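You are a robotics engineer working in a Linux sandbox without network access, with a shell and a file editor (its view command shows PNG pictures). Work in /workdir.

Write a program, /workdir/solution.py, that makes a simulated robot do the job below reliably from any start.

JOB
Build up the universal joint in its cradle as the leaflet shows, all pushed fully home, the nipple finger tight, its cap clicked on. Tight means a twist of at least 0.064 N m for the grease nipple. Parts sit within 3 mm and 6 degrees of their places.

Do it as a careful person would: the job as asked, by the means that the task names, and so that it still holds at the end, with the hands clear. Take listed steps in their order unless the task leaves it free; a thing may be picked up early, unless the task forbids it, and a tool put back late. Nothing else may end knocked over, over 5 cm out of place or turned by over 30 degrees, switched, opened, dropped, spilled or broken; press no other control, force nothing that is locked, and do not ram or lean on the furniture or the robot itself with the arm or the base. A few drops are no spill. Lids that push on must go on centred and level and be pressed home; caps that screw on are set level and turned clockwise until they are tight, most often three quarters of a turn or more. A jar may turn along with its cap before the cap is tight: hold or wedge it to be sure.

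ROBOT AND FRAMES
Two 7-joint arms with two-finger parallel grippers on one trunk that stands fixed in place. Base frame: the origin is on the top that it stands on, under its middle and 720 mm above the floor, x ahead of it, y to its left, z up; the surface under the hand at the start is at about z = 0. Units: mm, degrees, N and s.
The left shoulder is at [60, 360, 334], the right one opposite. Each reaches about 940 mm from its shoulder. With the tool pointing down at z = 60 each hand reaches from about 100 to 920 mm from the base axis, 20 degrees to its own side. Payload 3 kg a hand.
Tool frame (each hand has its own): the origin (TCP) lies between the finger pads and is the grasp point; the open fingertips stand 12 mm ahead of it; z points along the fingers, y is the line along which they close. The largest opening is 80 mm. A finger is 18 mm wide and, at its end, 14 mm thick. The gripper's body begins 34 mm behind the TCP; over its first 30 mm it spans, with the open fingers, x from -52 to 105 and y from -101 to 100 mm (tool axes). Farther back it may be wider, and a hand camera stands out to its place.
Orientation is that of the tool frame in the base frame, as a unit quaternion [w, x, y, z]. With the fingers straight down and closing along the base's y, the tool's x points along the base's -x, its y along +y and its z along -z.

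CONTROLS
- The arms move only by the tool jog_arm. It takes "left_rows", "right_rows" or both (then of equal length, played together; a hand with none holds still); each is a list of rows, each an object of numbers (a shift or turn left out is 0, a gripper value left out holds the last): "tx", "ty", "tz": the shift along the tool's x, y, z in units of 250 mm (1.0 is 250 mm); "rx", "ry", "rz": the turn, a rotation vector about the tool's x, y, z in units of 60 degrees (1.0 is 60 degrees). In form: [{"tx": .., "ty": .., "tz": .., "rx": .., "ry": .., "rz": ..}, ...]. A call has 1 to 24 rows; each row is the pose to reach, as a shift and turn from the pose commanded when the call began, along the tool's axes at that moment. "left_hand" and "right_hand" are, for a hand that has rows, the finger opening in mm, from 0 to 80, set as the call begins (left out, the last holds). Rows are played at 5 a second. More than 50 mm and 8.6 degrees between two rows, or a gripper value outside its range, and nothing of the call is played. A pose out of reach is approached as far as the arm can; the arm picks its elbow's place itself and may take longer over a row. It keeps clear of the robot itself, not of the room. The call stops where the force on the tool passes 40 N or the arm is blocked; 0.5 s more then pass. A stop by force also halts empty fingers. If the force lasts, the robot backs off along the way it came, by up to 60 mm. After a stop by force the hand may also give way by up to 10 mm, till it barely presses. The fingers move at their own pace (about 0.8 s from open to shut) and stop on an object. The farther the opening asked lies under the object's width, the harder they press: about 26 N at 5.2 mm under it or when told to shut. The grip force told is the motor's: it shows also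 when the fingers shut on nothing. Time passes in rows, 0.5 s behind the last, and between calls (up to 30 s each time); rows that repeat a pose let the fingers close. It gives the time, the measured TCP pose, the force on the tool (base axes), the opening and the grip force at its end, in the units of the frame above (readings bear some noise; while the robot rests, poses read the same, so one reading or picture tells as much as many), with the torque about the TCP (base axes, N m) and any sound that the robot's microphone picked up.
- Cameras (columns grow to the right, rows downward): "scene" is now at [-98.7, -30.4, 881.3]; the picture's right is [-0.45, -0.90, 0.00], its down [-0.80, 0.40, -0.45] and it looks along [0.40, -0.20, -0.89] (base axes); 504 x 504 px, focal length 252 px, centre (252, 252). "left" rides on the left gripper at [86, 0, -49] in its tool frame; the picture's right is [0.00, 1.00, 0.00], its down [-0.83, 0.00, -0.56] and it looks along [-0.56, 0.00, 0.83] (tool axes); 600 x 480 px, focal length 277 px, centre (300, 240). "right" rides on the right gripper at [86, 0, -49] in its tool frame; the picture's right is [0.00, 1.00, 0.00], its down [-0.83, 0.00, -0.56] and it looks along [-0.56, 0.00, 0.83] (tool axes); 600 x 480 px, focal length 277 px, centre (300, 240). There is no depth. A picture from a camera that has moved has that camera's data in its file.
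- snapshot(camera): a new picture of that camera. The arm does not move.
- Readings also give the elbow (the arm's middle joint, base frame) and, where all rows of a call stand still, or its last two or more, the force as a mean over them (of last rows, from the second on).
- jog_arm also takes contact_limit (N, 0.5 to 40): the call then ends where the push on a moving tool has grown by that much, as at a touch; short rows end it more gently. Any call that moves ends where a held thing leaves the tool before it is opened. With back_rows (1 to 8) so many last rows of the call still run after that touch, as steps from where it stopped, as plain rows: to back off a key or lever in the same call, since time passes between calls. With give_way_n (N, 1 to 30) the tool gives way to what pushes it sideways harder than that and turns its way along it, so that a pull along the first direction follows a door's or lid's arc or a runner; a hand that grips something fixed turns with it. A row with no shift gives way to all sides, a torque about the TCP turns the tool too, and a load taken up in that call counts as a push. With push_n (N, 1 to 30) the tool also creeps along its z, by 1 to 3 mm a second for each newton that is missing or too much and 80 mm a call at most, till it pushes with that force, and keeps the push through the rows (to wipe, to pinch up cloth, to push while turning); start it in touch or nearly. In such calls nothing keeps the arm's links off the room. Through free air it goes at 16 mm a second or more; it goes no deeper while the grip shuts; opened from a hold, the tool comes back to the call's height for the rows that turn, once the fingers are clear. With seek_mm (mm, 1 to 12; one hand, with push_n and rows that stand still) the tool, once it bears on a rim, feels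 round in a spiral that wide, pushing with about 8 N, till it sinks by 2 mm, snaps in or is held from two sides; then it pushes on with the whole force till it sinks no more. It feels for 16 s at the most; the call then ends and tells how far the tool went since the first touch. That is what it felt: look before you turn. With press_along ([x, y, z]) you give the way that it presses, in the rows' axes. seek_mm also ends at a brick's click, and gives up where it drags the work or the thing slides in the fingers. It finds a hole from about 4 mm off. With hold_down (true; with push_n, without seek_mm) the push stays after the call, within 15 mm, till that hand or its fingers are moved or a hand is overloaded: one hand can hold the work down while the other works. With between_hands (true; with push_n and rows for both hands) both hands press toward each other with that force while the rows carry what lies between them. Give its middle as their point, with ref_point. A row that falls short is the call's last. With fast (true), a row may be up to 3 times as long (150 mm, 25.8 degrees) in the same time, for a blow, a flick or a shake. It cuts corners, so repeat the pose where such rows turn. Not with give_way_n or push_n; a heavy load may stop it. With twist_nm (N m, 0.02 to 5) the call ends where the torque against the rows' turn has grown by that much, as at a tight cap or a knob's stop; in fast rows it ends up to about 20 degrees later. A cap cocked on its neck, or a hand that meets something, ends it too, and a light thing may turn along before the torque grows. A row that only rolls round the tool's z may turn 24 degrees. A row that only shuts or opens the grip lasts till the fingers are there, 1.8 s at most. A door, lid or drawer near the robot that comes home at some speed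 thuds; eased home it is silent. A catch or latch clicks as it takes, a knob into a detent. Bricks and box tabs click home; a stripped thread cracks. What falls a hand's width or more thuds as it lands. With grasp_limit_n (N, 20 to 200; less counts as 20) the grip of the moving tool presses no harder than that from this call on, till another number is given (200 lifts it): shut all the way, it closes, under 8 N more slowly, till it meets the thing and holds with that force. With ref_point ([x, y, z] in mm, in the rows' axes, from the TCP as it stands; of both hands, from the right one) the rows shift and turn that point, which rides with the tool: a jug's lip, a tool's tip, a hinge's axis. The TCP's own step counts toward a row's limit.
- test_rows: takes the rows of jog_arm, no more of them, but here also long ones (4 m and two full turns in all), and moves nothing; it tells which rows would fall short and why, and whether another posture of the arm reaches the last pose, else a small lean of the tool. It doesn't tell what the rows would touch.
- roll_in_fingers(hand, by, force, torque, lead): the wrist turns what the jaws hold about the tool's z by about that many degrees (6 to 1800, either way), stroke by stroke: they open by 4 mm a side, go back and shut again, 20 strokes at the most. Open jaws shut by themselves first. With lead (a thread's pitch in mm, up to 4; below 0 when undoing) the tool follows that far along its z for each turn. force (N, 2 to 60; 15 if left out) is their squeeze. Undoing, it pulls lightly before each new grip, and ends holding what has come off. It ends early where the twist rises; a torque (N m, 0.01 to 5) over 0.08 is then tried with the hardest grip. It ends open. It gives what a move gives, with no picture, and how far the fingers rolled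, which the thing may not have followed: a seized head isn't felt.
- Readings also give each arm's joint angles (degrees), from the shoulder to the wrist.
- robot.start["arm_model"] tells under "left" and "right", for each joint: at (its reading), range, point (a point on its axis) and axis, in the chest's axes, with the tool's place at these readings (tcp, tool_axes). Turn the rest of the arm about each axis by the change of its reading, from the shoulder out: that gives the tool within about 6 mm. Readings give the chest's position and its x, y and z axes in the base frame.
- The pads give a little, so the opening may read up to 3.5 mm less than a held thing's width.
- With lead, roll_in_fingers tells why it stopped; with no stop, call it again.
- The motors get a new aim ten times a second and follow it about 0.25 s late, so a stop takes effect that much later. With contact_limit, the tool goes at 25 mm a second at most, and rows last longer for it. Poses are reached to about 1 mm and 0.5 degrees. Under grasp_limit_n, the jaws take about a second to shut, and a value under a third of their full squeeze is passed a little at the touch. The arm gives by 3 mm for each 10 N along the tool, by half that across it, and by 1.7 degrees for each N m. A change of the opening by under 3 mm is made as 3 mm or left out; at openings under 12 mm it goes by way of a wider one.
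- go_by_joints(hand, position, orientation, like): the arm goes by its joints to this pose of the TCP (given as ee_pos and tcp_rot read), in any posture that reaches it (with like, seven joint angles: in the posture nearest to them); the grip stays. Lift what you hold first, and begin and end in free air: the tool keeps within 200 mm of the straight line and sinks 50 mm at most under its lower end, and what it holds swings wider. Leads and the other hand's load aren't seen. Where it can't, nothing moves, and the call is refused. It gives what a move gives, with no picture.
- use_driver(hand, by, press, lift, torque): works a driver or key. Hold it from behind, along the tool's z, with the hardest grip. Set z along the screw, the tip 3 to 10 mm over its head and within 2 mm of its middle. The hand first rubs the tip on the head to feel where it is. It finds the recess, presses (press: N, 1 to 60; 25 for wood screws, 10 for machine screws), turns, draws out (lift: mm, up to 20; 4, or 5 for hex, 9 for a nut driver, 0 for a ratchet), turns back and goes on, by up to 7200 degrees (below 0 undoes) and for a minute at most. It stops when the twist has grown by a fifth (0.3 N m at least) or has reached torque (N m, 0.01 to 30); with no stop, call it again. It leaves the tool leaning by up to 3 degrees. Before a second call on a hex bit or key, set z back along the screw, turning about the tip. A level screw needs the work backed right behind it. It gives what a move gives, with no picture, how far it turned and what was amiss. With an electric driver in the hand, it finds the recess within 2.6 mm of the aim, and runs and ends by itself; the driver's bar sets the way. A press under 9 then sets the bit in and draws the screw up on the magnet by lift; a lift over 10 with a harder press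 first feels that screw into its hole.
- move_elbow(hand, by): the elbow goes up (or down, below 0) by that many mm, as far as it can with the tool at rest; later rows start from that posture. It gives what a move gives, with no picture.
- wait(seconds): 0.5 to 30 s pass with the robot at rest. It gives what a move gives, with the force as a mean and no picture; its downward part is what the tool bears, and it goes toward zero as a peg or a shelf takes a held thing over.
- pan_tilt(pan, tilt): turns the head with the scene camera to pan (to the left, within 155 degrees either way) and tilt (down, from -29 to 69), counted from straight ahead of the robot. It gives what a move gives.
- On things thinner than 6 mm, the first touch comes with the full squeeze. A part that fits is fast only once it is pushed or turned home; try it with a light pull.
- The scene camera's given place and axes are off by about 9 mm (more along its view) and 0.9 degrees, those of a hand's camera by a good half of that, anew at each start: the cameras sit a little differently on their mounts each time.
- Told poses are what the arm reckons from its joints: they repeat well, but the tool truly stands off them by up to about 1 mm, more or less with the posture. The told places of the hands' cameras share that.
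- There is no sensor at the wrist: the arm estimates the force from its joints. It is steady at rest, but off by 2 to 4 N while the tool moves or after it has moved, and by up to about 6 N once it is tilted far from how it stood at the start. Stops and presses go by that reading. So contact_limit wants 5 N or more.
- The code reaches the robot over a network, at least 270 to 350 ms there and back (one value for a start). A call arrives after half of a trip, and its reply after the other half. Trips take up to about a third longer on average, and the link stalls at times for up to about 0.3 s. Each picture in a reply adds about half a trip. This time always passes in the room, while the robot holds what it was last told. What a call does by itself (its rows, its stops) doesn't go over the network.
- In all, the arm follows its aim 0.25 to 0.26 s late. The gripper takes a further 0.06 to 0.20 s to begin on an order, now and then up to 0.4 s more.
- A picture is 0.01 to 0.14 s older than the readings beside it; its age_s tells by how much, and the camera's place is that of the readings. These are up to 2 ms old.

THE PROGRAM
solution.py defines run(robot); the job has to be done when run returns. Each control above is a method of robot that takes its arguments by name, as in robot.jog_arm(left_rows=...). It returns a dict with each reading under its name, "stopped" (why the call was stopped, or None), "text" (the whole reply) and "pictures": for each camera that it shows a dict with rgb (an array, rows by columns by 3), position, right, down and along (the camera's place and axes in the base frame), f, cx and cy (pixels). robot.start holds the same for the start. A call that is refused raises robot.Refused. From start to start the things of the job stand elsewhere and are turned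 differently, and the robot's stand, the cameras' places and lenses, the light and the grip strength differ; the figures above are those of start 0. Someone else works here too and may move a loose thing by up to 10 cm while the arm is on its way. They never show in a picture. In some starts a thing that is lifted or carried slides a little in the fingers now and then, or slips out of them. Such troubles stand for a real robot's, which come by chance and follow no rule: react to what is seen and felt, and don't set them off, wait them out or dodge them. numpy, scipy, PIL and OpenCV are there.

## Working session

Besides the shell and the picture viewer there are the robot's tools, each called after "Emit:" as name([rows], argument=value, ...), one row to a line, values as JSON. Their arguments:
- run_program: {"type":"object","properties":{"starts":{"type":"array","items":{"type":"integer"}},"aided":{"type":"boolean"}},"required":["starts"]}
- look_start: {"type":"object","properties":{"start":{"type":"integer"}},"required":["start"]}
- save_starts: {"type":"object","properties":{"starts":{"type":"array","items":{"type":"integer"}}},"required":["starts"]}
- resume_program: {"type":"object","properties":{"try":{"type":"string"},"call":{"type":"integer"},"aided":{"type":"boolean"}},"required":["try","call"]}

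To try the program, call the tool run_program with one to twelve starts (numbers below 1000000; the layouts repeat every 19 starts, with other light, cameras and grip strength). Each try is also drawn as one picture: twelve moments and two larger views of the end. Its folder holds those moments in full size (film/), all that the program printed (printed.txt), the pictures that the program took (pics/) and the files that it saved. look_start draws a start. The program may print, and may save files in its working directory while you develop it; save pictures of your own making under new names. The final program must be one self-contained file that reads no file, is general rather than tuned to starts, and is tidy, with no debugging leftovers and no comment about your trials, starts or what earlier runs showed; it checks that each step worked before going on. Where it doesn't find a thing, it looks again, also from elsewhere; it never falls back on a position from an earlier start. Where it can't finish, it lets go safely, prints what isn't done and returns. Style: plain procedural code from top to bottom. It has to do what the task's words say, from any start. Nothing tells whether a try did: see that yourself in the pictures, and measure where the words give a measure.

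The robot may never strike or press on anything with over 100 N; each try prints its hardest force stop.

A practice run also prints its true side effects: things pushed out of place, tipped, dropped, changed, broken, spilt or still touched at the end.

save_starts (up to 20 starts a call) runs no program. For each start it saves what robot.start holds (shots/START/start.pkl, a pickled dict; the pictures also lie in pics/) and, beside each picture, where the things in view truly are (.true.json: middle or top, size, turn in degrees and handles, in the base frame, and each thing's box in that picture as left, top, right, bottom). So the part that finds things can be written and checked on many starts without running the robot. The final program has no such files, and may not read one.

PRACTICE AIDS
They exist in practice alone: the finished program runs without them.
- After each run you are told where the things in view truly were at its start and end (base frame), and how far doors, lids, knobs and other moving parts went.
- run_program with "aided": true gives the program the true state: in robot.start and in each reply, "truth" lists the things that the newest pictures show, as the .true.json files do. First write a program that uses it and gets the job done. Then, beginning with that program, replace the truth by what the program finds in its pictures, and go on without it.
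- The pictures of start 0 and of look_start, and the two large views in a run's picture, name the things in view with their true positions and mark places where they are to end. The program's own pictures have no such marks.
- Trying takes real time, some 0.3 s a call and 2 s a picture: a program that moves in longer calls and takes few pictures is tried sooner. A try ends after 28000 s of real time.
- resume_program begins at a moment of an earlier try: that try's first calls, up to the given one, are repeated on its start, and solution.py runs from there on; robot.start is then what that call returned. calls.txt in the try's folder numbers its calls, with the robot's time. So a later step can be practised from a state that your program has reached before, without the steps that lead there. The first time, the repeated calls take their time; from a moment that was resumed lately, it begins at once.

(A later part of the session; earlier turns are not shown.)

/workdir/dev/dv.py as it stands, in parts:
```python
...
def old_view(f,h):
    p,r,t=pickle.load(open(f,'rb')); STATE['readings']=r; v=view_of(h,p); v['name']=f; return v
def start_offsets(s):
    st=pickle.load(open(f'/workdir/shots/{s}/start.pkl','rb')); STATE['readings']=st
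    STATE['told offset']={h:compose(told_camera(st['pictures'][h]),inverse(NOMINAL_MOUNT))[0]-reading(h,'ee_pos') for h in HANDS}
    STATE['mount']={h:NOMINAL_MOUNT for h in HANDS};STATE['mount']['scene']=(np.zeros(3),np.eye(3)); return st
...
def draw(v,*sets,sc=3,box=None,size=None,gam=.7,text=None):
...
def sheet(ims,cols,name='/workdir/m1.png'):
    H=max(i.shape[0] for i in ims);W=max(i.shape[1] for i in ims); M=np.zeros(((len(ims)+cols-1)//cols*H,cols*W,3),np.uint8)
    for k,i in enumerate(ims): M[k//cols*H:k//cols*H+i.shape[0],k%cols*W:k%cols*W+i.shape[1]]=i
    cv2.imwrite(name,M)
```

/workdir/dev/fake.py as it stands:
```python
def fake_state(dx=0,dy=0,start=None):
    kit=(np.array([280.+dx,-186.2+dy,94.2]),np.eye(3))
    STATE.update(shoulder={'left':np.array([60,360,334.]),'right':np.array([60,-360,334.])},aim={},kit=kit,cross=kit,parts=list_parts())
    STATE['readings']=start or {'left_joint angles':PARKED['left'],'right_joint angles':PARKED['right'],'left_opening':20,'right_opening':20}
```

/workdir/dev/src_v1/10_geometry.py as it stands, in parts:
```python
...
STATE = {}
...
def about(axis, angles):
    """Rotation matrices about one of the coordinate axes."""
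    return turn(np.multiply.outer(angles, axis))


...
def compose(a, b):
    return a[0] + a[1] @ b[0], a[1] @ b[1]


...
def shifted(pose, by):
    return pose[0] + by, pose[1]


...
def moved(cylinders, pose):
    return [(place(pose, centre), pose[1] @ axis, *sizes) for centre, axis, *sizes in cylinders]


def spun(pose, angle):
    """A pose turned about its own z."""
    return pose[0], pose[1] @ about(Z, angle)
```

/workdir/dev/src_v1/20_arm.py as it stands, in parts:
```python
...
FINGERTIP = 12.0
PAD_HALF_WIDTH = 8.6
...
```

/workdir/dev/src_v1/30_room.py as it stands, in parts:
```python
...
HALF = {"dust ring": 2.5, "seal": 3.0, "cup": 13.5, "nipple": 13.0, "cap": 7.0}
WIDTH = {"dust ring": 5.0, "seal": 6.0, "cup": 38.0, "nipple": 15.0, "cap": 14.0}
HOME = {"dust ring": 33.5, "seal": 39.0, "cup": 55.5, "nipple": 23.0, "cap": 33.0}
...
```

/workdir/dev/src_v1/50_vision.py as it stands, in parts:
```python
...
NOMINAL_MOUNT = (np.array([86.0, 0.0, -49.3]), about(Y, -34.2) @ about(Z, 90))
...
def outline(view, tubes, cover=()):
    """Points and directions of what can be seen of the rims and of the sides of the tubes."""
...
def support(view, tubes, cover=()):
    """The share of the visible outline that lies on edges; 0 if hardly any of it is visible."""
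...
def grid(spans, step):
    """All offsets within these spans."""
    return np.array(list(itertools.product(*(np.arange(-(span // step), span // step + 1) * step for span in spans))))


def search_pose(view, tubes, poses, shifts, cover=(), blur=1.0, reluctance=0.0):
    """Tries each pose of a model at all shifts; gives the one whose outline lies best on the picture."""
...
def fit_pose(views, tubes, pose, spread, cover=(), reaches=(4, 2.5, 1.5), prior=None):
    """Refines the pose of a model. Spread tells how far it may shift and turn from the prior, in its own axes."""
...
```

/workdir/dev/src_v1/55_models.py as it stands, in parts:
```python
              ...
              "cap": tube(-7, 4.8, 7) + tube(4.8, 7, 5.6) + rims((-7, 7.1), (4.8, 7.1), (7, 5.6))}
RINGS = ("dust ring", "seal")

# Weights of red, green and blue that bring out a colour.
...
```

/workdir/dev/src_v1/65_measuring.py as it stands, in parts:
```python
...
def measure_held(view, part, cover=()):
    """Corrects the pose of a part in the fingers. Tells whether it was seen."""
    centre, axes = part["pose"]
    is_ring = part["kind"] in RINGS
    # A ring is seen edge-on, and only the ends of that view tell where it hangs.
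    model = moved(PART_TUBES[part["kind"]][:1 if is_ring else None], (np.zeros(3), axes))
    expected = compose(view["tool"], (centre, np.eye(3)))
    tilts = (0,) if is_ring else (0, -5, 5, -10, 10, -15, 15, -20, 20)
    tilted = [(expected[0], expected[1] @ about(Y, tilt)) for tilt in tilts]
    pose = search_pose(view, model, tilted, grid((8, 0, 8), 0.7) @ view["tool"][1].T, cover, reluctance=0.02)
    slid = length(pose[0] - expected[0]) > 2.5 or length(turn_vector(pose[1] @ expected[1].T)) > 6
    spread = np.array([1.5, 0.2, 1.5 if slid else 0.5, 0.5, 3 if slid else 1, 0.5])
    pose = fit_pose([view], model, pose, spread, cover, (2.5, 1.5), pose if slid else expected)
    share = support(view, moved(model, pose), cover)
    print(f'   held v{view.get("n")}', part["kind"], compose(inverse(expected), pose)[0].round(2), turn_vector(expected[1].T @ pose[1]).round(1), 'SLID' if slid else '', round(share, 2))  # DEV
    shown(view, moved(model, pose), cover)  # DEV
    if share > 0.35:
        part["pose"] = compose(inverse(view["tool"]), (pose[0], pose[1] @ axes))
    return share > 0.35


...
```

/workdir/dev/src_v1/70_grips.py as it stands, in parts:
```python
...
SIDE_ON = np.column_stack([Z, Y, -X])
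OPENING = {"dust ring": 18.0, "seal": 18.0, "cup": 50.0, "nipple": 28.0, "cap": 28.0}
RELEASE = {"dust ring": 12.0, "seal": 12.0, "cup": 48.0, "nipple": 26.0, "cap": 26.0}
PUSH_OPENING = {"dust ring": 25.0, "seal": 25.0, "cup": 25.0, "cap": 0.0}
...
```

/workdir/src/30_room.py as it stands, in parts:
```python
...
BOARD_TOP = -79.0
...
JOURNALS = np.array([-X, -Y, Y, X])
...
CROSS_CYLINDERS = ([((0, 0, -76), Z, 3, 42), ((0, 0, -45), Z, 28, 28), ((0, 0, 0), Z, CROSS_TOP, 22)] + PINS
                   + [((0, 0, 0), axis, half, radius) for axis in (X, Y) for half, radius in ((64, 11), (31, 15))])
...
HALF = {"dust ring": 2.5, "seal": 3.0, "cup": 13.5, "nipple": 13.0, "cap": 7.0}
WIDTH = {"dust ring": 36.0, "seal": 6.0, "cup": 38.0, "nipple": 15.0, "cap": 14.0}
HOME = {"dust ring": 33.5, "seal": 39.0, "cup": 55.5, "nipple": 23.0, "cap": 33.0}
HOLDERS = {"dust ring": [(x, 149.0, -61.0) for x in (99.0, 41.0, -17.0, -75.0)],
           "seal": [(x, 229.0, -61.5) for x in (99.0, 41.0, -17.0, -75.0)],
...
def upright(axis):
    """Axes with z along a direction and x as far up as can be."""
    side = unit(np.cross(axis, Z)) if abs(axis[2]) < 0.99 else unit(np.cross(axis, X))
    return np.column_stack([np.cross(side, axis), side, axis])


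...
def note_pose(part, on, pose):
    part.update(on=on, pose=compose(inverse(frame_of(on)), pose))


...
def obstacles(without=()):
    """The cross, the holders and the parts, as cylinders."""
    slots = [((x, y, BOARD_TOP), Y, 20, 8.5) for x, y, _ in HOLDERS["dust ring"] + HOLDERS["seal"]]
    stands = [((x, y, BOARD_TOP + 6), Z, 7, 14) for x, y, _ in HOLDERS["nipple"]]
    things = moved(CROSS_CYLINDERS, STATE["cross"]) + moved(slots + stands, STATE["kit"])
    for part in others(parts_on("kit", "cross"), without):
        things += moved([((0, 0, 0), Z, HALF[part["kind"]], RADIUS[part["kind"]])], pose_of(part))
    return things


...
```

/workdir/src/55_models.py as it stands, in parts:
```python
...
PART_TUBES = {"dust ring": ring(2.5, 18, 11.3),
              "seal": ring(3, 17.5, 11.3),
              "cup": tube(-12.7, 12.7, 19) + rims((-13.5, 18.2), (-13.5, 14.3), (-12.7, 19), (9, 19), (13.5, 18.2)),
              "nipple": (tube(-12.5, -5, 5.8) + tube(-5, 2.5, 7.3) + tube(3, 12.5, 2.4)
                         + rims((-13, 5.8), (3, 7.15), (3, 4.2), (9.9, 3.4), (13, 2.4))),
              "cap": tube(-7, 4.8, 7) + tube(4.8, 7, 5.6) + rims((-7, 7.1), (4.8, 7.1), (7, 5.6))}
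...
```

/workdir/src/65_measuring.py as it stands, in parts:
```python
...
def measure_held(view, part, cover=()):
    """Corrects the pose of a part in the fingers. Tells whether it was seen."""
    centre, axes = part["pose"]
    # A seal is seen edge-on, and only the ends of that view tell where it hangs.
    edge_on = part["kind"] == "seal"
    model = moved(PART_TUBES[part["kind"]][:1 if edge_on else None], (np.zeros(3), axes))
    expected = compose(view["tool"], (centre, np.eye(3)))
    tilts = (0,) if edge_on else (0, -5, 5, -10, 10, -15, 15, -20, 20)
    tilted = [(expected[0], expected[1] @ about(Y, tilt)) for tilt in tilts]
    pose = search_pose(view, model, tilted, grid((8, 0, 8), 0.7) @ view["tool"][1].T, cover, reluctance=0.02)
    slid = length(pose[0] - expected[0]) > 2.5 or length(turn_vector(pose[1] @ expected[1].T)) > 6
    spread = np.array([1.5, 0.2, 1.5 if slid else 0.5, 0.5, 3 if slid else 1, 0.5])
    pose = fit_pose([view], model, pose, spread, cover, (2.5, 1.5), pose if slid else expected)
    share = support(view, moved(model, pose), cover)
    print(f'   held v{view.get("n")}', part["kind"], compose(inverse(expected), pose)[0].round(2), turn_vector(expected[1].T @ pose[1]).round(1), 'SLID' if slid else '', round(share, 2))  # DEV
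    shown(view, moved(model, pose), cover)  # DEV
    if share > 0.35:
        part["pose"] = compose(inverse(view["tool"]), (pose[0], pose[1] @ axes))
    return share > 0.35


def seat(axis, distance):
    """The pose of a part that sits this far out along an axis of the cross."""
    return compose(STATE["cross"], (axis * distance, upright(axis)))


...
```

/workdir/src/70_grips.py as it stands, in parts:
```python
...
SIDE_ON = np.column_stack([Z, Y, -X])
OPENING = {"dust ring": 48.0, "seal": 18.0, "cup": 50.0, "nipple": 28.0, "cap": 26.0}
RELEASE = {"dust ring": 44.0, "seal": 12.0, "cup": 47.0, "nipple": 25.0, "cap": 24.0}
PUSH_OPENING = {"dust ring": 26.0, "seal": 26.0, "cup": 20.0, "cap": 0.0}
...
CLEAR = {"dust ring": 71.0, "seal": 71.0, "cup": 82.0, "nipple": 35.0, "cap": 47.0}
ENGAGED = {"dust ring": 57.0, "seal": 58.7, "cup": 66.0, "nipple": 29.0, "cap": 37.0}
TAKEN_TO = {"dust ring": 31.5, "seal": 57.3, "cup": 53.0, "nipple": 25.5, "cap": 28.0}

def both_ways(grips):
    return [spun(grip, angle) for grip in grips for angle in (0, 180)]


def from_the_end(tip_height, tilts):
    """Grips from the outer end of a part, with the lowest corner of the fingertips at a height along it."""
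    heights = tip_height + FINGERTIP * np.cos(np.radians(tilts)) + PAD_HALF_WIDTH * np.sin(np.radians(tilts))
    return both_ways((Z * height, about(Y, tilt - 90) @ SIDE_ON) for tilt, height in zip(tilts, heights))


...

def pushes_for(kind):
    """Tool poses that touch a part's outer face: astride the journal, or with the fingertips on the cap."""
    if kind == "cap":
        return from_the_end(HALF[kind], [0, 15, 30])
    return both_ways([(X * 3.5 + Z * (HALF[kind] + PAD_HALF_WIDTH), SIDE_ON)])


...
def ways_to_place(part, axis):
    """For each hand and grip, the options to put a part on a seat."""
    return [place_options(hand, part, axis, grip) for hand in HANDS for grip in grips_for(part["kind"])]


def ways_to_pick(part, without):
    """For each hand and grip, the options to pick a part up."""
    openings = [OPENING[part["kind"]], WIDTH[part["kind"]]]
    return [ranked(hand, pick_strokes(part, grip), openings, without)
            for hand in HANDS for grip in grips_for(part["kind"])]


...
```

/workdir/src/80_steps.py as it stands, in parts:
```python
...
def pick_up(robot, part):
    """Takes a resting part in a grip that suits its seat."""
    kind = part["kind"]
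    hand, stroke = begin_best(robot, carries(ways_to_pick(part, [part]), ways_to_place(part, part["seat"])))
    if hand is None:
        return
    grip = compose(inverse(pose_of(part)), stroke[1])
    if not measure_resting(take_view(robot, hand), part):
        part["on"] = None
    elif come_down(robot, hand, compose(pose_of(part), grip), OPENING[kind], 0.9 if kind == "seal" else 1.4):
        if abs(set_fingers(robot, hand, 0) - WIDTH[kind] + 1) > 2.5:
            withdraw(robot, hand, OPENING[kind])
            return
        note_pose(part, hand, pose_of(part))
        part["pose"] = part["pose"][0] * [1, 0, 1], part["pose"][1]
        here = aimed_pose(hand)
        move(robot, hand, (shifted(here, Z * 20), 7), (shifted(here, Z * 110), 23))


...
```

View /workdir/m1.png

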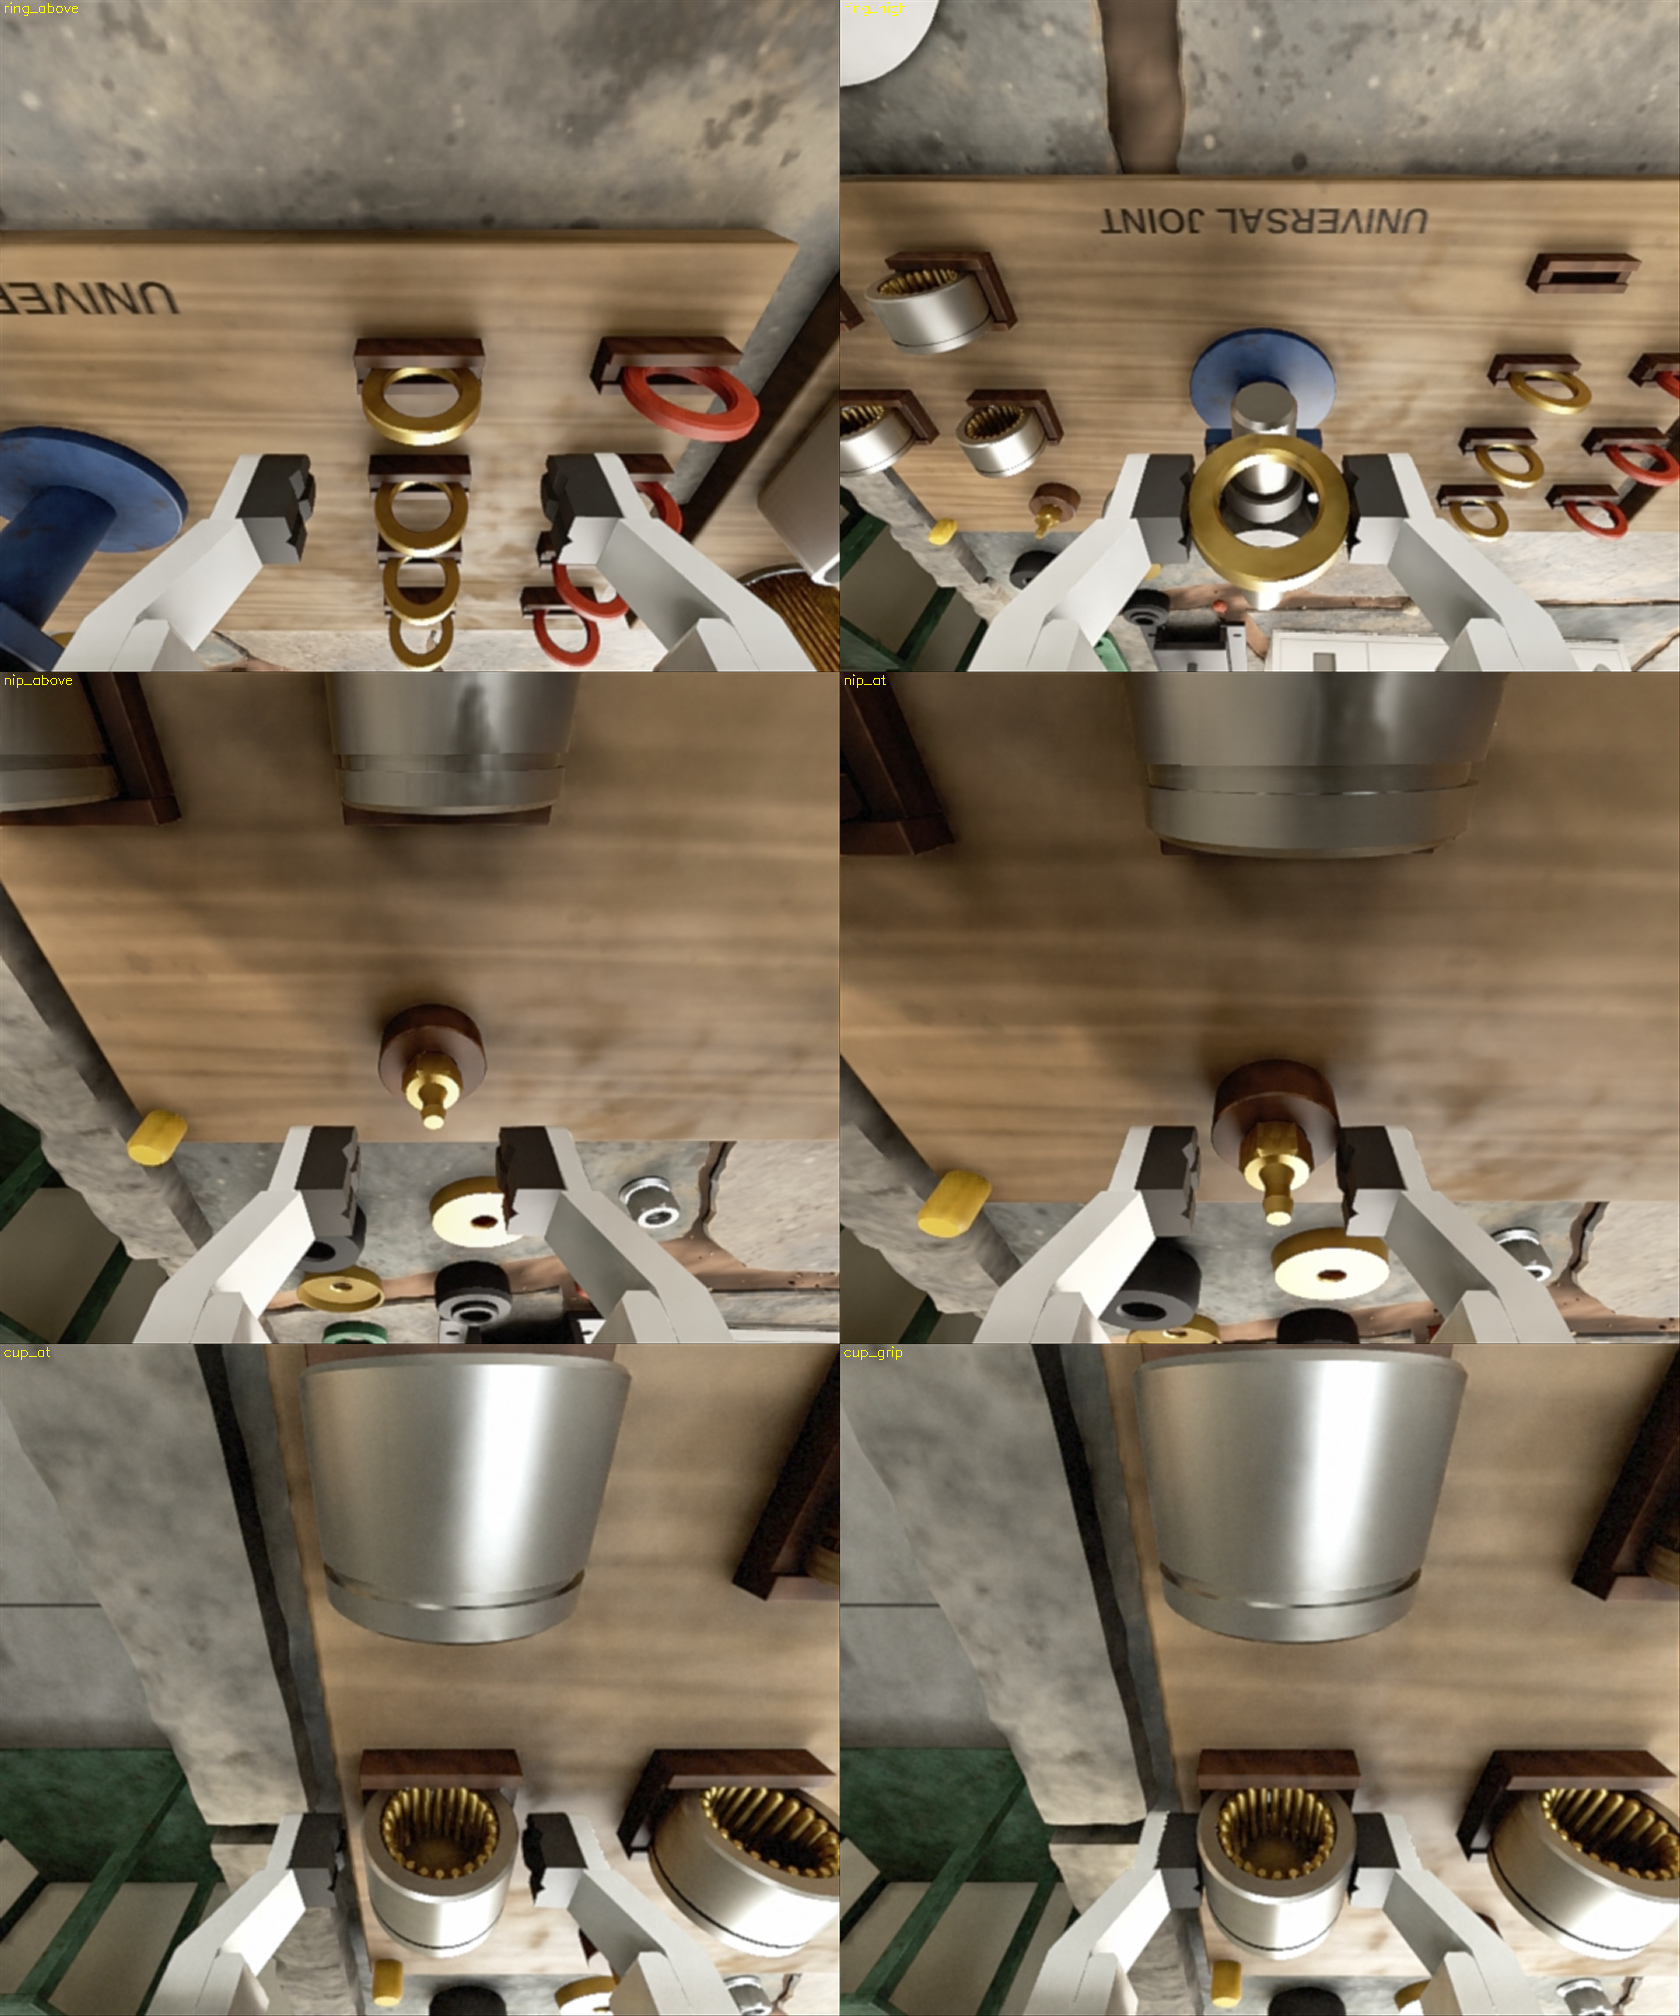

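```bash
cd /workdir
python3 - <<'EOF'
def sub(f,a,b,n=1):
    s=open(f).read(); assert a in s,(f,a); open(f,'w').write(s.replace(a,b,n))
f='src/30_room.py'
sub(f,'WIDTH = {"dust ring": 36.0,','WIDTH = {"dust ring": 5.0,')
sub(f,'''HOLDERS = {''','''RINGS = ("dust ring", "seal")
HOLDERS = {''')
sub(f,'''    stands = [((x, y, BOARD_TOP + 6), Z, 7, 14) for x, y, _ in HOLDERS["nipple"]]
    things = moved(CROSS_CYLINDERS, STATE["cross"]) + moved(slots + stands, STATE["kit"])''',
'''    frames = [((x, y, BOARD_TOP), Z, 8, 27) for x, y, _ in HOLDERS["cup"]]
    stands = [((x, y, BOARD_TOP), Z, 13, 14) for x, y, _ in HOLDERS["nipple"]]
    things = moved(CROSS_CYLINDERS, STATE["cross"]) + moved(slots + frames + stands, STATE["kit"])''')
f='src/65_measuring.py'
sub(f,'''    # A seal is seen edge-on, and only the ends of that view tell where it hangs.
    edge_on = part["kind"] == "seal"''','''    # A ring is seen edge-on, and only the ends of that view tell where it hangs.
    edge_on = part["kind"] in RINGS''')
f='src/70_grips.py'
sub(f,'OPENING = {"dust ring": 48.0,','OPENING = {"dust ring": 18.0,')
sub(f,'RELEASE = {"dust ring": 44.0,','RELEASE = {"dust ring": 12.0,')
sub(f,'ENGAGED = {"dust ring": 57.0,','ENGAGED = {"dust ring": 58.7,')
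sub(f,'TAKEN_TO = {"dust ring": 31.5,','TAKEN_TO = {"dust ring": 54.0,')
s=open(f).read()
a=s.index('def from_the_end'); b=s.index('def pushes_for')
s=s[:a]+'''def tip_depth(tilt):
    """How far the lowest corner of the fingertips lies under the TCP when the tool leans."""
    return FINGERTIP * np.cos(np.radians(tilt)) + PAD_HALF_WIDTH * abs(np.sin(np.radians(tilt)))


def from_the_end(tip_height, tilts):
    """Grips from the outer end of a part, with the lowest corner of the fingertips at a height along it."""
    return both_ways((Z * (tip_height + tip_depth(tilt)), about(Y, tilt - 90) @ SIDE_ON) for tilt in tilts)


def grips_for(kind):
    """Rings are pinched by their wall, at one side; cups are held across, nipple and cap from above."""
    if kind in RINGS:
        return [compose(grip, (-X * 21.6, np.eye(3))) for grip in both_ways([spun((X * 5, SIDE_ON), 90)])]
    if kind == "cup":
        return both_ways((X * (tip_depth(tilt) - 9), about(Y, tilt) @ SIDE_ON) for tilt in range(-40, 41, 10))
    if kind == "nipple":
        return from_the_end(-3.5, [0, 15, 30, 45])
    return [compose(grip, (X * aside, np.eye(3))) for grip in from_the_end(-5, [0, 15, 30]) for aside in (0, -4, 4)]


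'''+s[b:]
open(f,'w').write(s)
f='src/80_steps.py'
sub(f,'0.9 if kind == "seal" else 1.4','0.9 if kind in RINGS else 1.4')
EOF
python3 dev/mock.py 50 0 -149 -131 2>&1 | cut -c1-170
```

```text
   begin right merit 0.97 at [ 400.5 -256.2  355.3] z [-0.56  0.   -0.83] x [-0.83  0.    0.56]
   begin left merit 0.95 at [ 400.5 -116.2  355.3] z [-0.56  0.   -0.83] x [-0.83  0.    0.56]
   share dust ring 
 [[1.13 1.28 1.26 1.33]
 [1.13 1.27 1.27 1.32]
 [1.07 1.15 1.11 1.16]
 [1.12 1.26 1.28 1.31]]
STEP dust ring [-0. -1. -0.] kit 36.1 calls 17
   begin left merit 1.28 at [429.  -58.8  38.2] z [ 0.  0. -1.] x [-0.  1.  0.]
STEP dust ring [-0. -1. -0.] left 52.1 calls 23
   begin left merit 0.96 at [ 308.4 -257.2   99.2] z [-0.  0. -1.] x [ 1.  0. -0.]
   taken to 54.0 
STEP dust ring [-0. -1. -0.] cross 68.4 calls 29
   begin left merit 0.96 at [ 330.  -257.3   97.7] z [ 0.  0. -1.] x [-0.  1.  0.]
   pushed to 31.2 [0. 0. 0.]
STEP dust ring [-1. -0. -0.] kit 84.7 calls 35
   begin left merit 1.13 at [371.  -58.8  38.2] z [ 0.  0. -1.] x [-0.  1.  0.]
STEP dust ring [-1. -0. -0.] left 97.8 calls 41
   begin left merit 0.91 at [ 259.  -164.6   99.2] z [ 0. -0. -1.] x [ 0. -1.  0.]
   taken to 54.0 
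STEP dust ring [-1. -0. -0.] cross 115.7 calls 47
   begin left merit 0.97 at [ 258.9 -186.2   97.7] z [ 0.  0. -1.] x [1. 0. 0.]
   pushed to 31.2 [0. 0. 0.]
STEP dust ring [1. 0. 0.] kit 131.8 calls 53
   begin left merit 1.15 at [313.  -56.8  43.6] z [ 0.   -0.26 -0.97] x [-0.    0.97 -0.26]
STEP dust ring [1. 0. 0.] left 144.8 calls 59
   begin left merit 0.97 at [ 401.  -207.8   99.2] z [ 0. -0. -1.] x [-0.  1.  0.]
   taken to 54.0 
STEP dust ring [1. 0. 0.] cross 159.4 calls 64
   begin left merit 0.97 at [ 401.1 -186.2   97.7] z [ 0.  0. -1.] x [-1. -0.  0.]
   pushed to 31.2 [0. 0. 0.]
STEP dust ring [0. 1. 0.] kit 175.6 calls 70
   begin left merit 1.28 at [255.  -58.8  38.2] z [ 0.  0. -1.] x [-0.  1.  0.]
STEP dust ring [0. 1. 0.] left 189.8 calls 76
   begin left merit 0.98 at [ 351.6 -115.2   99.2] z [ 0. -0. -1.] x [-1. -0. -0.]
   taken to 54.0 
STEP dust ring [0. 1. 0.] cross 205.0 calls 81
   begin left merit 0.98 at [ 330.  -115.1   97.7] z [ 0.  0. -1.] x [0. 1. 0.]
   pushed to 31.2 [0. 0. 0.]
   begin left merit 0.93 at [ 271.7 -186.2  195.3] z [ 0.56 -0.   -0.83] x [ 0.83 -0.    0.56]
   share seal 
 [[1.15 1.28 1.26 1.31]
 [1.14 1.28 1.26 1.31]
 [1.13 1.27 1.27 1.3 ]
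 [1.05 1.14 1.17 1.21]]
STEP seal [-1. -0. -0.] kit 225.8 calls 89
   begin left merit 1.14 at [429.   21.2  37.7] z [ 0.  0. -1.] x [-0.  1.  0.]
STEP seal [-1. -0. -0.] left 240.5 calls 94
   begin left merit 0.91 at [ 259.  -164.6   99.2] z [-0.  0. -1.] x [-0. -1. -0.]
   taken to 57.3 
STEP seal [-1. -0. -0.] cross 257.8 calls 100
   begin left merit 0.98 at [ 255.1 -186.2   97.7] z [ 0.  0. -1.] x [1. 0. 0.]
   pushed to 36.7 [0. 0. 0.]
STEP seal [-0. -1. -0.] kit 273.9 calls 106
   begin left merit 1.28 at [371.   21.2  37.7] z [ 0.  0. -1.] x [-0.  1.  0.]
STEP seal [-0. -1. -0.] left 287.4 calls 112
   begin left merit 0.96 at [ 308.4 -257.2   99.2] z [ 0.  0. -1.] x [1. 0. 0.]
   taken to 57.3 
STEP seal [-0. -1. -0.] cross 303.1 calls 118
   begin left merit 0.96 at [ 330.  -261.1   97.7] z [ 0.  0. -1.] x [-0.  1.  0.]
   pushed to 36.7 [0. 0. 0.]
STEP seal [0. 1. 0.] kit 319.1 calls 124
   begin left merit 1.27 at [313.   21.2  37.7] z [ 0.  0. -1.] x [-0.  1.  0.]
STEP seal [0. 1. 0.] left 332.7 calls 130
   begin left merit 0.98 at [ 351.6 -115.2   99.2] z [-0.  0. -1.] x [-1. -0.  0.]
   taken to 57.3 
STEP seal [0. 1. 0.] cross 347.6 calls 135
   begin left merit 0.98 at [ 330.  -111.3   97.7] z [ 0.  0. -1.] x [0. 1. 0.]
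   pushed to 36.7 [0. 0. 0.]
STEP seal [1. 0. 0.] kit 363.9 calls 141
   begin left merit 1.17 at [255.   21.2  37.7] z [ 0.  0. -1.] x [-0.  1.  0.]
STEP seal [1. 0. 0.] left 377.3 calls 147
   begin left merit 0.97 at [ 401.  -207.8   99.2] z [-0. -0. -1.] x [-0.  1. -0.]
   taken to 57.3 
STEP seal [1. 0. 0.] cross 391.5 calls 152
   begin left merit 0.97 at [ 404.9 -186.2   97.7] z [ 0.  0. -1.] x [-1. -0.  0.]
   pushed to 36.7 [0. 0. 0.]
   begin left merit 0.93 at [ 388.3 -186.2  195.3] z [-0.56  0.   -0.83] x [-0.83  0.    0.56]
   share cup 
 [[0.55 0.81 1.02 1.06]
 [0.31 0.8  1.03 1.05]
 [0.11 0.56 0.6  0.64]
 [1.1  1.15 1.22 1.26]]
STEP cup [-0. -1. -0.] kit 411.9 calls 160
   begin right merit 0.80 at [ 350.  -415.2   39.9] z [-0.5   0.   -0.87] x [-0.87 -0.    0.5 ]
STEP cup [-0. -1. -0.] right 443.6 calls 168
   begin right merit 0.61 at [ 334.  -268.2   98.2] z [-0.61  0.5  -0.61] x [0.35 0.87 0.35]
   taken to 53.0 
STEP cup [0. 1. 0.] kit 459.2 calls 173
STEP cup [0. 1. 0.] kit 459.2 calls 173
STEP cup [0. 1. 0.] kit 459.2 calls 173
STEP cup [0. 1. 0.] kit 459.2 calls 173
STEP cup [0. 1. 0.] kit 459.2 calls 173
STEP cup [0. 1. 0.] kit 459.2 calls 173
STEP cup [0. 1. 0.] kit 459.2 calls 173
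STEP cup [0. 1. 0.] kit 459.2 calls 173
STEP cup [0. 1. 0.] kit 459.2 calls 173
Not finished: a cup could not be fitted, and the steps after it are left undone.
END 497.2 calls 175
think 69.41412399699999 hold 125.915063997695 pics 62
```

```bash
cd /workdir
cat > dev/t_cups.py <<'EOF'
exec(open('/workdir/dev/dv.py').read())
def best(L): return np.array([max([o[0] for o in l],default=-1) for l in L]).reshape(2,-1)
np.set_printoptions(precision=1,linewidth=250,formatter={'float':lambda v:'  . ' if v==-1 else '%4.1f'%v})
for d in [tuple(map(float,a.split(','))) for a in sys.argv[1:]]:
    fake_state(*d); print(d)
    for k,p in enumerate(STATE['parts'][:8]): p['seat']=JOURNALS[k%4]; note_pose(p,'cross',seat(p['seat'],HOME[p['kind']]))
    cups=STATE['parts'][8:12]
    for k,c in enumerate(cups):
        b=best(ways_to_pick(c,cups[:k+1])); print('pick',c['pose'][0][:2],b[0],b[1])
    for ax in JOURNALS:
        b=best(ways_to_place(cups[0],ax)); print('put ',ax[:2]*1.0001,'    ',b[0],b[1])
    print('with the other cups on')
    for k,c in enumerate(cups): note_pose(c,'cross',seat(JOURNALS[k],55.5))
    for k,ax in enumerate(JOURNALS):
        b=best(ways_to_place(cups[k],ax)); print('put ',ax[:2]*1.0001,'    ',b[0],b[1])
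EOF
python3 dev/t_cups.py 50,0 0,0 0,-100
```

```text
(50.0, 0.0)
pick [20.0 -229.0] [  .    .    .    .    .    .    .    .    .    .    .    .    .    .    .    .    .    . ] [  .   0.7  0.8  0.8  0.7  0.7  0.3  0.3   .    .    .    .   0.2   .    .    .    .    . ]
pick [20.0 -149.0] [  .    .    .    .    .    .    .    .    .    .    .    .    .    .    .    .    .    . ] [  .    .    .   0.8   .    .    .    .    .    .    .    .    .    .    .    .    .    . ]
pick [-65.0 -229.0] [  .    .    .    .    .    .    .    .    .    .    .    .    .    .    .    .    .    . ] [  .   0.5  0.0  0.2   .    .    .    .    .    .  -0.2   .    .    .    .    .    .    . ]
pick [-65.0 -149.0] [  .    .    .    .   0.3  0.2  0.9  0.3  0.9  0.0  0.7   .    .    .    .    .    .    . ] [  .    .    .    .    .    .    .    .    .    .  -0.2   .    .    .    .    .    .    . ]
put  [-1.0 -0.0]      [ 0.3  0.6  0.6  0.7  0.8  0.8  0.9  0.9  1.0  1.0  0.9  0.9  0.8   .   0.5   .    .    . ] [  .    .   0.1  0.2  0.3  0.4  0.5  0.5  0.6  0.6  0.6  0.6  0.5   .   0.3   .    .    . ]
put  [-0.0 -1.0]      [  .    .   0.3  0.3  0.7  0.8  0.8  0.9  0.9  1.0  0.8  0.9  0.8   .   0.4   .    .    . ] [ 0.5  0.5  0.6  0.6  0.6  0.6  0.7  0.7  0.7  0.7  0.7  0.7  0.6   .   0.3   .    .    . ]
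put  [ 0.0  1.0]      [ 0.6  0.6  0.7  0.7  0.8  0.8  0.9  0.8  1.0  0.9  0.9  0.8  0.8   .   0.5   .    .    . ] [ 0.7  0.7  0.7  0.8  0.7  0.8  0.8  0.9  0.8  0.8  0.7  0.7  0.6   .   0.0   .    .    . ]
put  [ 1.0  0.0]      [ 0.7  0.7  0.7  0.7  0.8  0.8  0.9  0.9  1.0  1.0  0.9  0.9  0.8   .   0.5   .    .    . ] [ 0.7  0.7  0.8  0.8  0.8  0.8  0.9  0.9  0.9  0.9  0.7  0.7  0.7   .   0.3   .    .    . ]
with the other cups on
put  [-1.0 -0.0]      [ 0.3  0.6  0.6  0.7  0.8  0.8  0.9  0.9  1.0  1.0  0.9  0.9  0.8   .   0.5   .    .    . ] [  .    .   0.1  0.2  0.3  0.4  0.5  0.5  0.6  0.6  0.4  0.4  0.3   .   0.1   .    .    . ]
put  [-0.0 -1.0]      [  .    .   0.3  0.3  0.7  0.8  0.8  0.9  0.9  1.0  0.8  0.9  0.8   .   0.4   .    .    . ] [ 0.5  0.5  0.6  0.6  0.6  0.6  0.7  0.7  0.7  0.7  0.5  0.5  0.5   .   0.1   .    .    . ]
put  [ 0.0  1.0]      [ 0.6  0.6  0.7  0.7  0.8  0.8  0.9  0.8  1.0  0.9  0.9  0.8  0.8   .   0.5   .    .    . ] [ 0.7  0.7  0.7  0.8  0.7  0.8  0.8  0.9  0.8  0.8  0.7  0.7  0.5   .  -0.1   .    .    . ]
put  [ 1.0  0.0]      [ 0.7  0.7  0.7  0.7  0.8  0.8  0.9  0.9  1.0  1.0  0.9  0.9  0.8   .   0.5   .    .    . ] [ 0.7  0.7  0.8  0.8  0.8  0.8  0.9  0.9  0.9  0.9  0.7  0.7  0.5   .   0.3   .    .    . ]
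(0.0, 0.0)
pick [20.0 -229.0] [  .    .    .    .    .    .    .    .    .    .    .    .    .    .    .    .    .    . ] [  .   0.7  0.5  0.5  0.1  0.2   .    .    .    .   0.2  0.1 -0.3   .    .    .    .    . ]
pick [20.0 -149.0] [  .    .    .   0.3   .    .    .    .    .    .    .    .    .    .    .    .    .    . ] [  .    .    .   0.5   .    .    .    .    .    .    .    .    .    .    .    .    .    . ]
pick [-65.0 -229.0] [  .    .    .    .    .    .    .    .    .    .    .    .    .    .    .    .    .    . ] [  .  -0.1   .    .    .    .    .    .    .    .    .    .    .    .    .    .    .    . ]
pick [-65.0 -149.0] [  .    .    .    .   0.3   .   0.4   .   0.2   .    .    .    .    .    .    .    .    . ] [  .    .    .    .    .    .    .    .    .    .    .    .    .    .    .    .    .    . ]
put  [-1.0 -0.0]      [  .   0.2 -0.1  0.7  0.6  0.8  0.9  0.9  1.0  1.0  0.9  0.9  0.8   .   0.5   .    .    . ] [  .    .    .    .   0.1  0.3  0.3  0.5  0.4  0.5  0.3  0.3  0.2   .  -0.1   .    .    . ]
put  [-0.0 -1.0]      [  .    .   0.2  0.2  0.8  0.8  0.9  0.9  0.9  1.0  0.9  0.9  0.8   .   0.5   .    .    . ] [-0.1 -0.1  0.5  0.5  0.6  0.6  0.6  0.6  0.7  0.7  0.5  0.4  0.4   .   0.0   .    .    . ]
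put  [ 0.0  1.0]      [ 0.6  0.6  0.7  0.7  0.8  0.8  0.9  0.8  1.0  0.9  0.9  0.9  0.8   .   0.5   .    .    . ] [ 0.7  0.7  0.7  0.8  0.7  0.8  0.7  0.8  0.7  0.7  0.7  0.7  0.4   .   0.1   .    .    . ]
put  [ 1.0  0.0]      [ 0.7  0.7  0.7  0.7  0.8  0.8  0.9  0.9  1.0  1.0  0.9  0.9  0.8   .   0.5   .    .    . ] [ 0.7  0.7  0.8  0.8  0.8  0.8  0.8  0.8  0.8  0.8  0.7  0.7  0.3   .   0.0   .    .    . ]
with the other cups on
put  [-1.0 -0.0]      [  .   0.2 -0.1  0.7  0.6  0.8  0.9  0.9  1.0  1.0  0.9  0.9  0.8   .   0.5   .    .    . ] [  .    .    .    .   0.1  0.3  0.3  0.5  0.4  0.5  0.2  0.2 -0.3   .  -0.5   .    .    . ]
put  [-0.0 -1.0]      [  .    .   0.2  0.2  0.8  0.8  0.9  0.9  0.9  1.0  0.9  0.9  0.8   .   0.5   .    .    . ] [-0.1 -0.1  0.5  0.5  0.6  0.6  0.6  0.6  0.7  0.7  0.3  0.2 -0.1   .  -0.5   .    .    . ]
put  [ 0.0  1.0]      [ 0.6  0.6  0.7  0.7  0.8  0.8  0.9  0.8  1.0  0.9  0.9  0.9  0.8   .   0.5   .    .    . ] [ 0.7  0.7  0.7  0.8  0.7  0.8  0.7  0.8  0.7  0.7  0.4  0.5  0.1   .   0.1   .    .    . ]
put  [ 1.0  0.0]      [ 0.7  0.7  0.7  0.7  0.8  0.8  0.9  0.9  1.0  1.0  0.9  0.9  0.8   .   0.5   .    .    . ] [ 0.7  0.7  0.8  0.8  0.8  0.8  0.8  0.8  0.8  0.8  0.4  0.4  0.3   .   0.0   .    .    . ]
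(0.0, -100.0)
pick [20.0 -229.0] [  .    .    .    .    .    .    .    .    .    .    .    .    .    .    .    .    .    . ] [  .   0.7  0.7  0.7  0.5  0.5  0.2  0.2   .    .    .    .   0.1   .  -0.7   .    .    . ]
pick [20.0 -149.0] [  .    .    .    .    .    .    .    .    .    .    .    .    .    .    .    .    .    . ] [  .    .    .   0.5   .    .    .    .    .    .    .    .    .    .    .    .    .    . ]
pick [-65.0 -229.0] [  .    .    .    .    .    .    .    .    .    .    .    .    .    .    .    .    .    . ] [  .   0.4 -0.2 -0.0   .    .    .    .    .    .  -0.0 -0.0   .    .    .    .    .    . ]
pick [-65.0 -149.0] [-1 -1 -1 -1 -1 -1 -1 -1 -1 -1 -1 -1 -1 -1 -1 -1 -1 -1] [-1 -1 -1 -1 -1 -1 -1 -1 -1 -1 -1 -1 -1 -1 -1 -1 -1 -1]
put  [-1.0 -0.0]      [  .  -0.5   .  -0.0   .   0.3 -0.3  0.5  0.1  0.7  0.4  0.8  0.6   .   0.3   .    .    . ] [  .    .    .    .    .    .    .    .    .    .  -0.6 -0.5   .    .    .    .    .    . ]
put  [-0.0 -1.0]      [  .    .    .    .    .    .    .    .   0.7  0.8  0.7  0.8  0.7   .   0.3   .    .    . ] [ 0.3  0.3  0.6  0.6  0.6  0.6  0.6  0.6  0.6  0.6  0.4  0.3  0.2   .  -0.7   .    .    . ]
put  [ 0.0  1.0]      [ 0.6  0.6  0.7  0.7  0.8  0.8  0.9  0.8  1.0  0.9  0.9  0.9  0.8   .   0.5   .    .    . ] [ 0.5  0.7  0.6  0.7  0.6  0.7  0.6  0.7  0.7  0.7  0.4  0.4  0.1   .  -0.4   .    .    . ]
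put  [ 1.0  0.0]      [ 0.6  0.6  0.7  0.7  0.8  0.8  0.9  0.9  1.0  1.0  0.9  0.9  0.8   .   0.3   .    .    . ] [ 0.7  0.7  0.7  0.7  0.7  0.7  0.7  0.7  0.5  0.5  0.1  0.1  0.1   .  -0.5   .    .    . ]
with the other cups on
put  [-1.0 -0.0]      [  .  -0.5   .  -0.0   .   0.3 -0.3  0.5  0.1  0.7  0.2  0.8  0.4   .   0.2   .    .    . ] [  .    .    .    .    .    .    .    .    .    .  -0.7 -0.6   .    .    .    .    .    . ]
put  [-0.0 -1.0]      [  .    .    .    .    .    .    .    .   0.7  0.8  0.7  0.8  0.6   .   0.3   .    .    . ] [ 0.3  0.3  0.6  0.6  0.6  0.6  0.6  0.6  0.6  0.6  0.2  0.2   .    .    .    .    .    . ]
put  [ 0.0  1.0]      [ 0.6  0.6  0.7  0.7  0.8  0.8  0.9  0.8  1.0  0.9  0.9  0.9  0.8   .   0.5   .    .    . ] [ 0.5  0.7  0.6  0.7  0.6  0.7  0.6  0.7  0.7  0.7  0.3  0.3 -0.2   .  -0.4   .    .    . ]
put  [ 1.0  0.0]      [ 0.6  0.6  0.7  0.7  0.8  0.8  0.9  0.9  1.0  1.0  0.9  0.9  0.8   .   0.2   .    .    . ] [ 0.7  0.7  0.7  0.7  0.7  0.7  0.7  0.7  0.5  0.5  0.1  0.1  0.1   .  -0.6   .    .    . ]
```

```bash
cd /workdir; cat > dev/t.py <<'EOF'
exec(open('/workdir/dev/dv.py').read())
fake_state(); start_offsets(0)
ims=[]
def seg(a,b): return np.linspace(a,b,25)
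for f,cs in (('cup_above',[(300,-335.2,34.2)]),('cup_at',[(300,-335.2,34.2)]),('cup_above',[(300,-415.2,34.2)]),('cup_high',[(300,-335.2,34.2)])):
    v=old_view(f'/workdir/runs/011_start0/{f}.pkl','right')
    for c in cs:
        pose=(np.array(c),upright(X))
        pose=search_pose(v,PART_TUBES['cup'],[pose],grid((10,10,6),1))
        pose=fit_pose([v],PART_TUBES['cup'],pose,np.array([5,5,5,1,1,.1])); print(f,pose[0],support(v,moved(PART_TUBES['cup'],pose)))
        P=outline(v,moved(PART_TUBES['cup'],pose))[0]
        def box(hx,hy,z): 
            C=[(-hx,-hy,z),(-hx,hy,z),(hx,hy,z),(hx,-hy,z)]; return np.vstack([seg(C[k],C[(k+1)%4]) for k in range(4)])+pose[0]
        ims.append(draw(v,np.vstack([box(18,23.5,-19),box(18,23.5,-11)]),P,size=700))
sheet(ims,2)
EOF
python3 dev/t.py
```

```text
cup_above [ 308.85 -330.15   28.66] 0.7743549346923828
cup_at [ 310.85 -327.64   27.49] 0.5933188796043396
cup_above [ 307.67 -410.61   29.4 ] 0.757062554359436
cup_high [ 290.17 -336.5    40.31] 0.4444444477558136
```

View /workdir/m1.png

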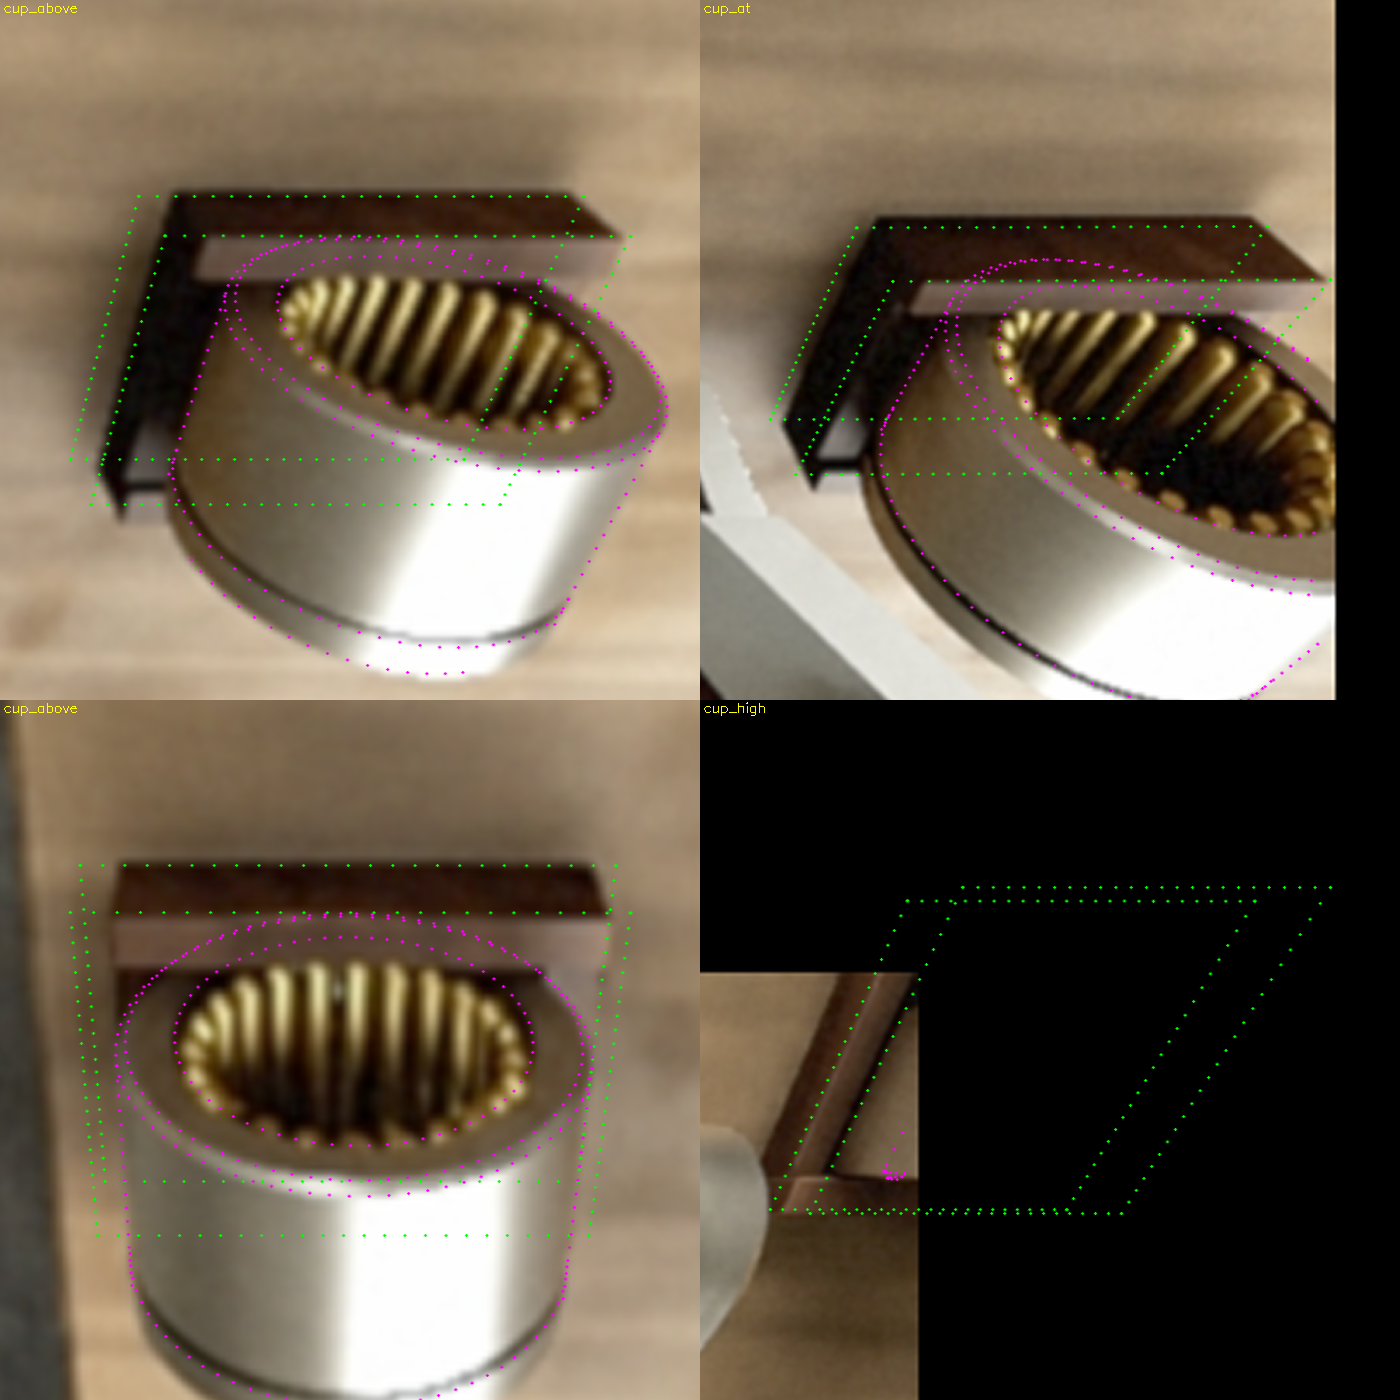

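```bash
cd /workdir; cat > dev/t.py <<'EOF'
exec(open('/workdir/dev/dv.py').read())
fake_state(); start_offsets(0)
ims=[]
def seg(a,b): return np.linspace(a,b,40)
def box(lo,hi):
    C=np.array(list(itertools.product(*zip(lo,hi))),float)
    return np.vstack([seg(a,b) for a in C for b in C if (a!=b).sum()==1 and (b-a).sum()>0])
for f in ('cup_high','cup_above'):
    v=old_view(f'/workdir/runs/011_start0/{f}.pkl','right')
    STATE['mount']['right']=shifted(NOMINAL_MOUNT,np.array([7.,-5,-5.5])*0)
    ims.append(draw(v,sc=1.5,gam=.5))
v=old_view(f'/workdir/runs/011_start0/cup_above.pkl','right')
c=np.array([308.85,-330.15,28.66])
ims.append(draw(v,box((-14.5,-20.5,-19),(14.5,-16.5,-13))+c,box((-18.5,-20.5,-19),(-14.5,20.5,-10.5))+c,box((14.5,-20.5,-19),(18.5,20.5,-10.5))+c,size=900,gam=.45))
v=old_view(f'/workdir/runs/011_start0/cup_at.pkl','right')
c=np.array([308.85,-330.15,28.66])
ims.append(draw(v,box((-14.5,-20.5,-19),(14.5,-16.5,-13))+c,box((-18.5,-20.5,-19),(-14.5,20.5,-10.5))+c,box((14.5,-20.5,-19),(18.5,20.5,-10.5))+c,size=900,gam=.45))
sheet(ims,2)
EOF
python3 dev/t.py
```

```text
(no output)
```

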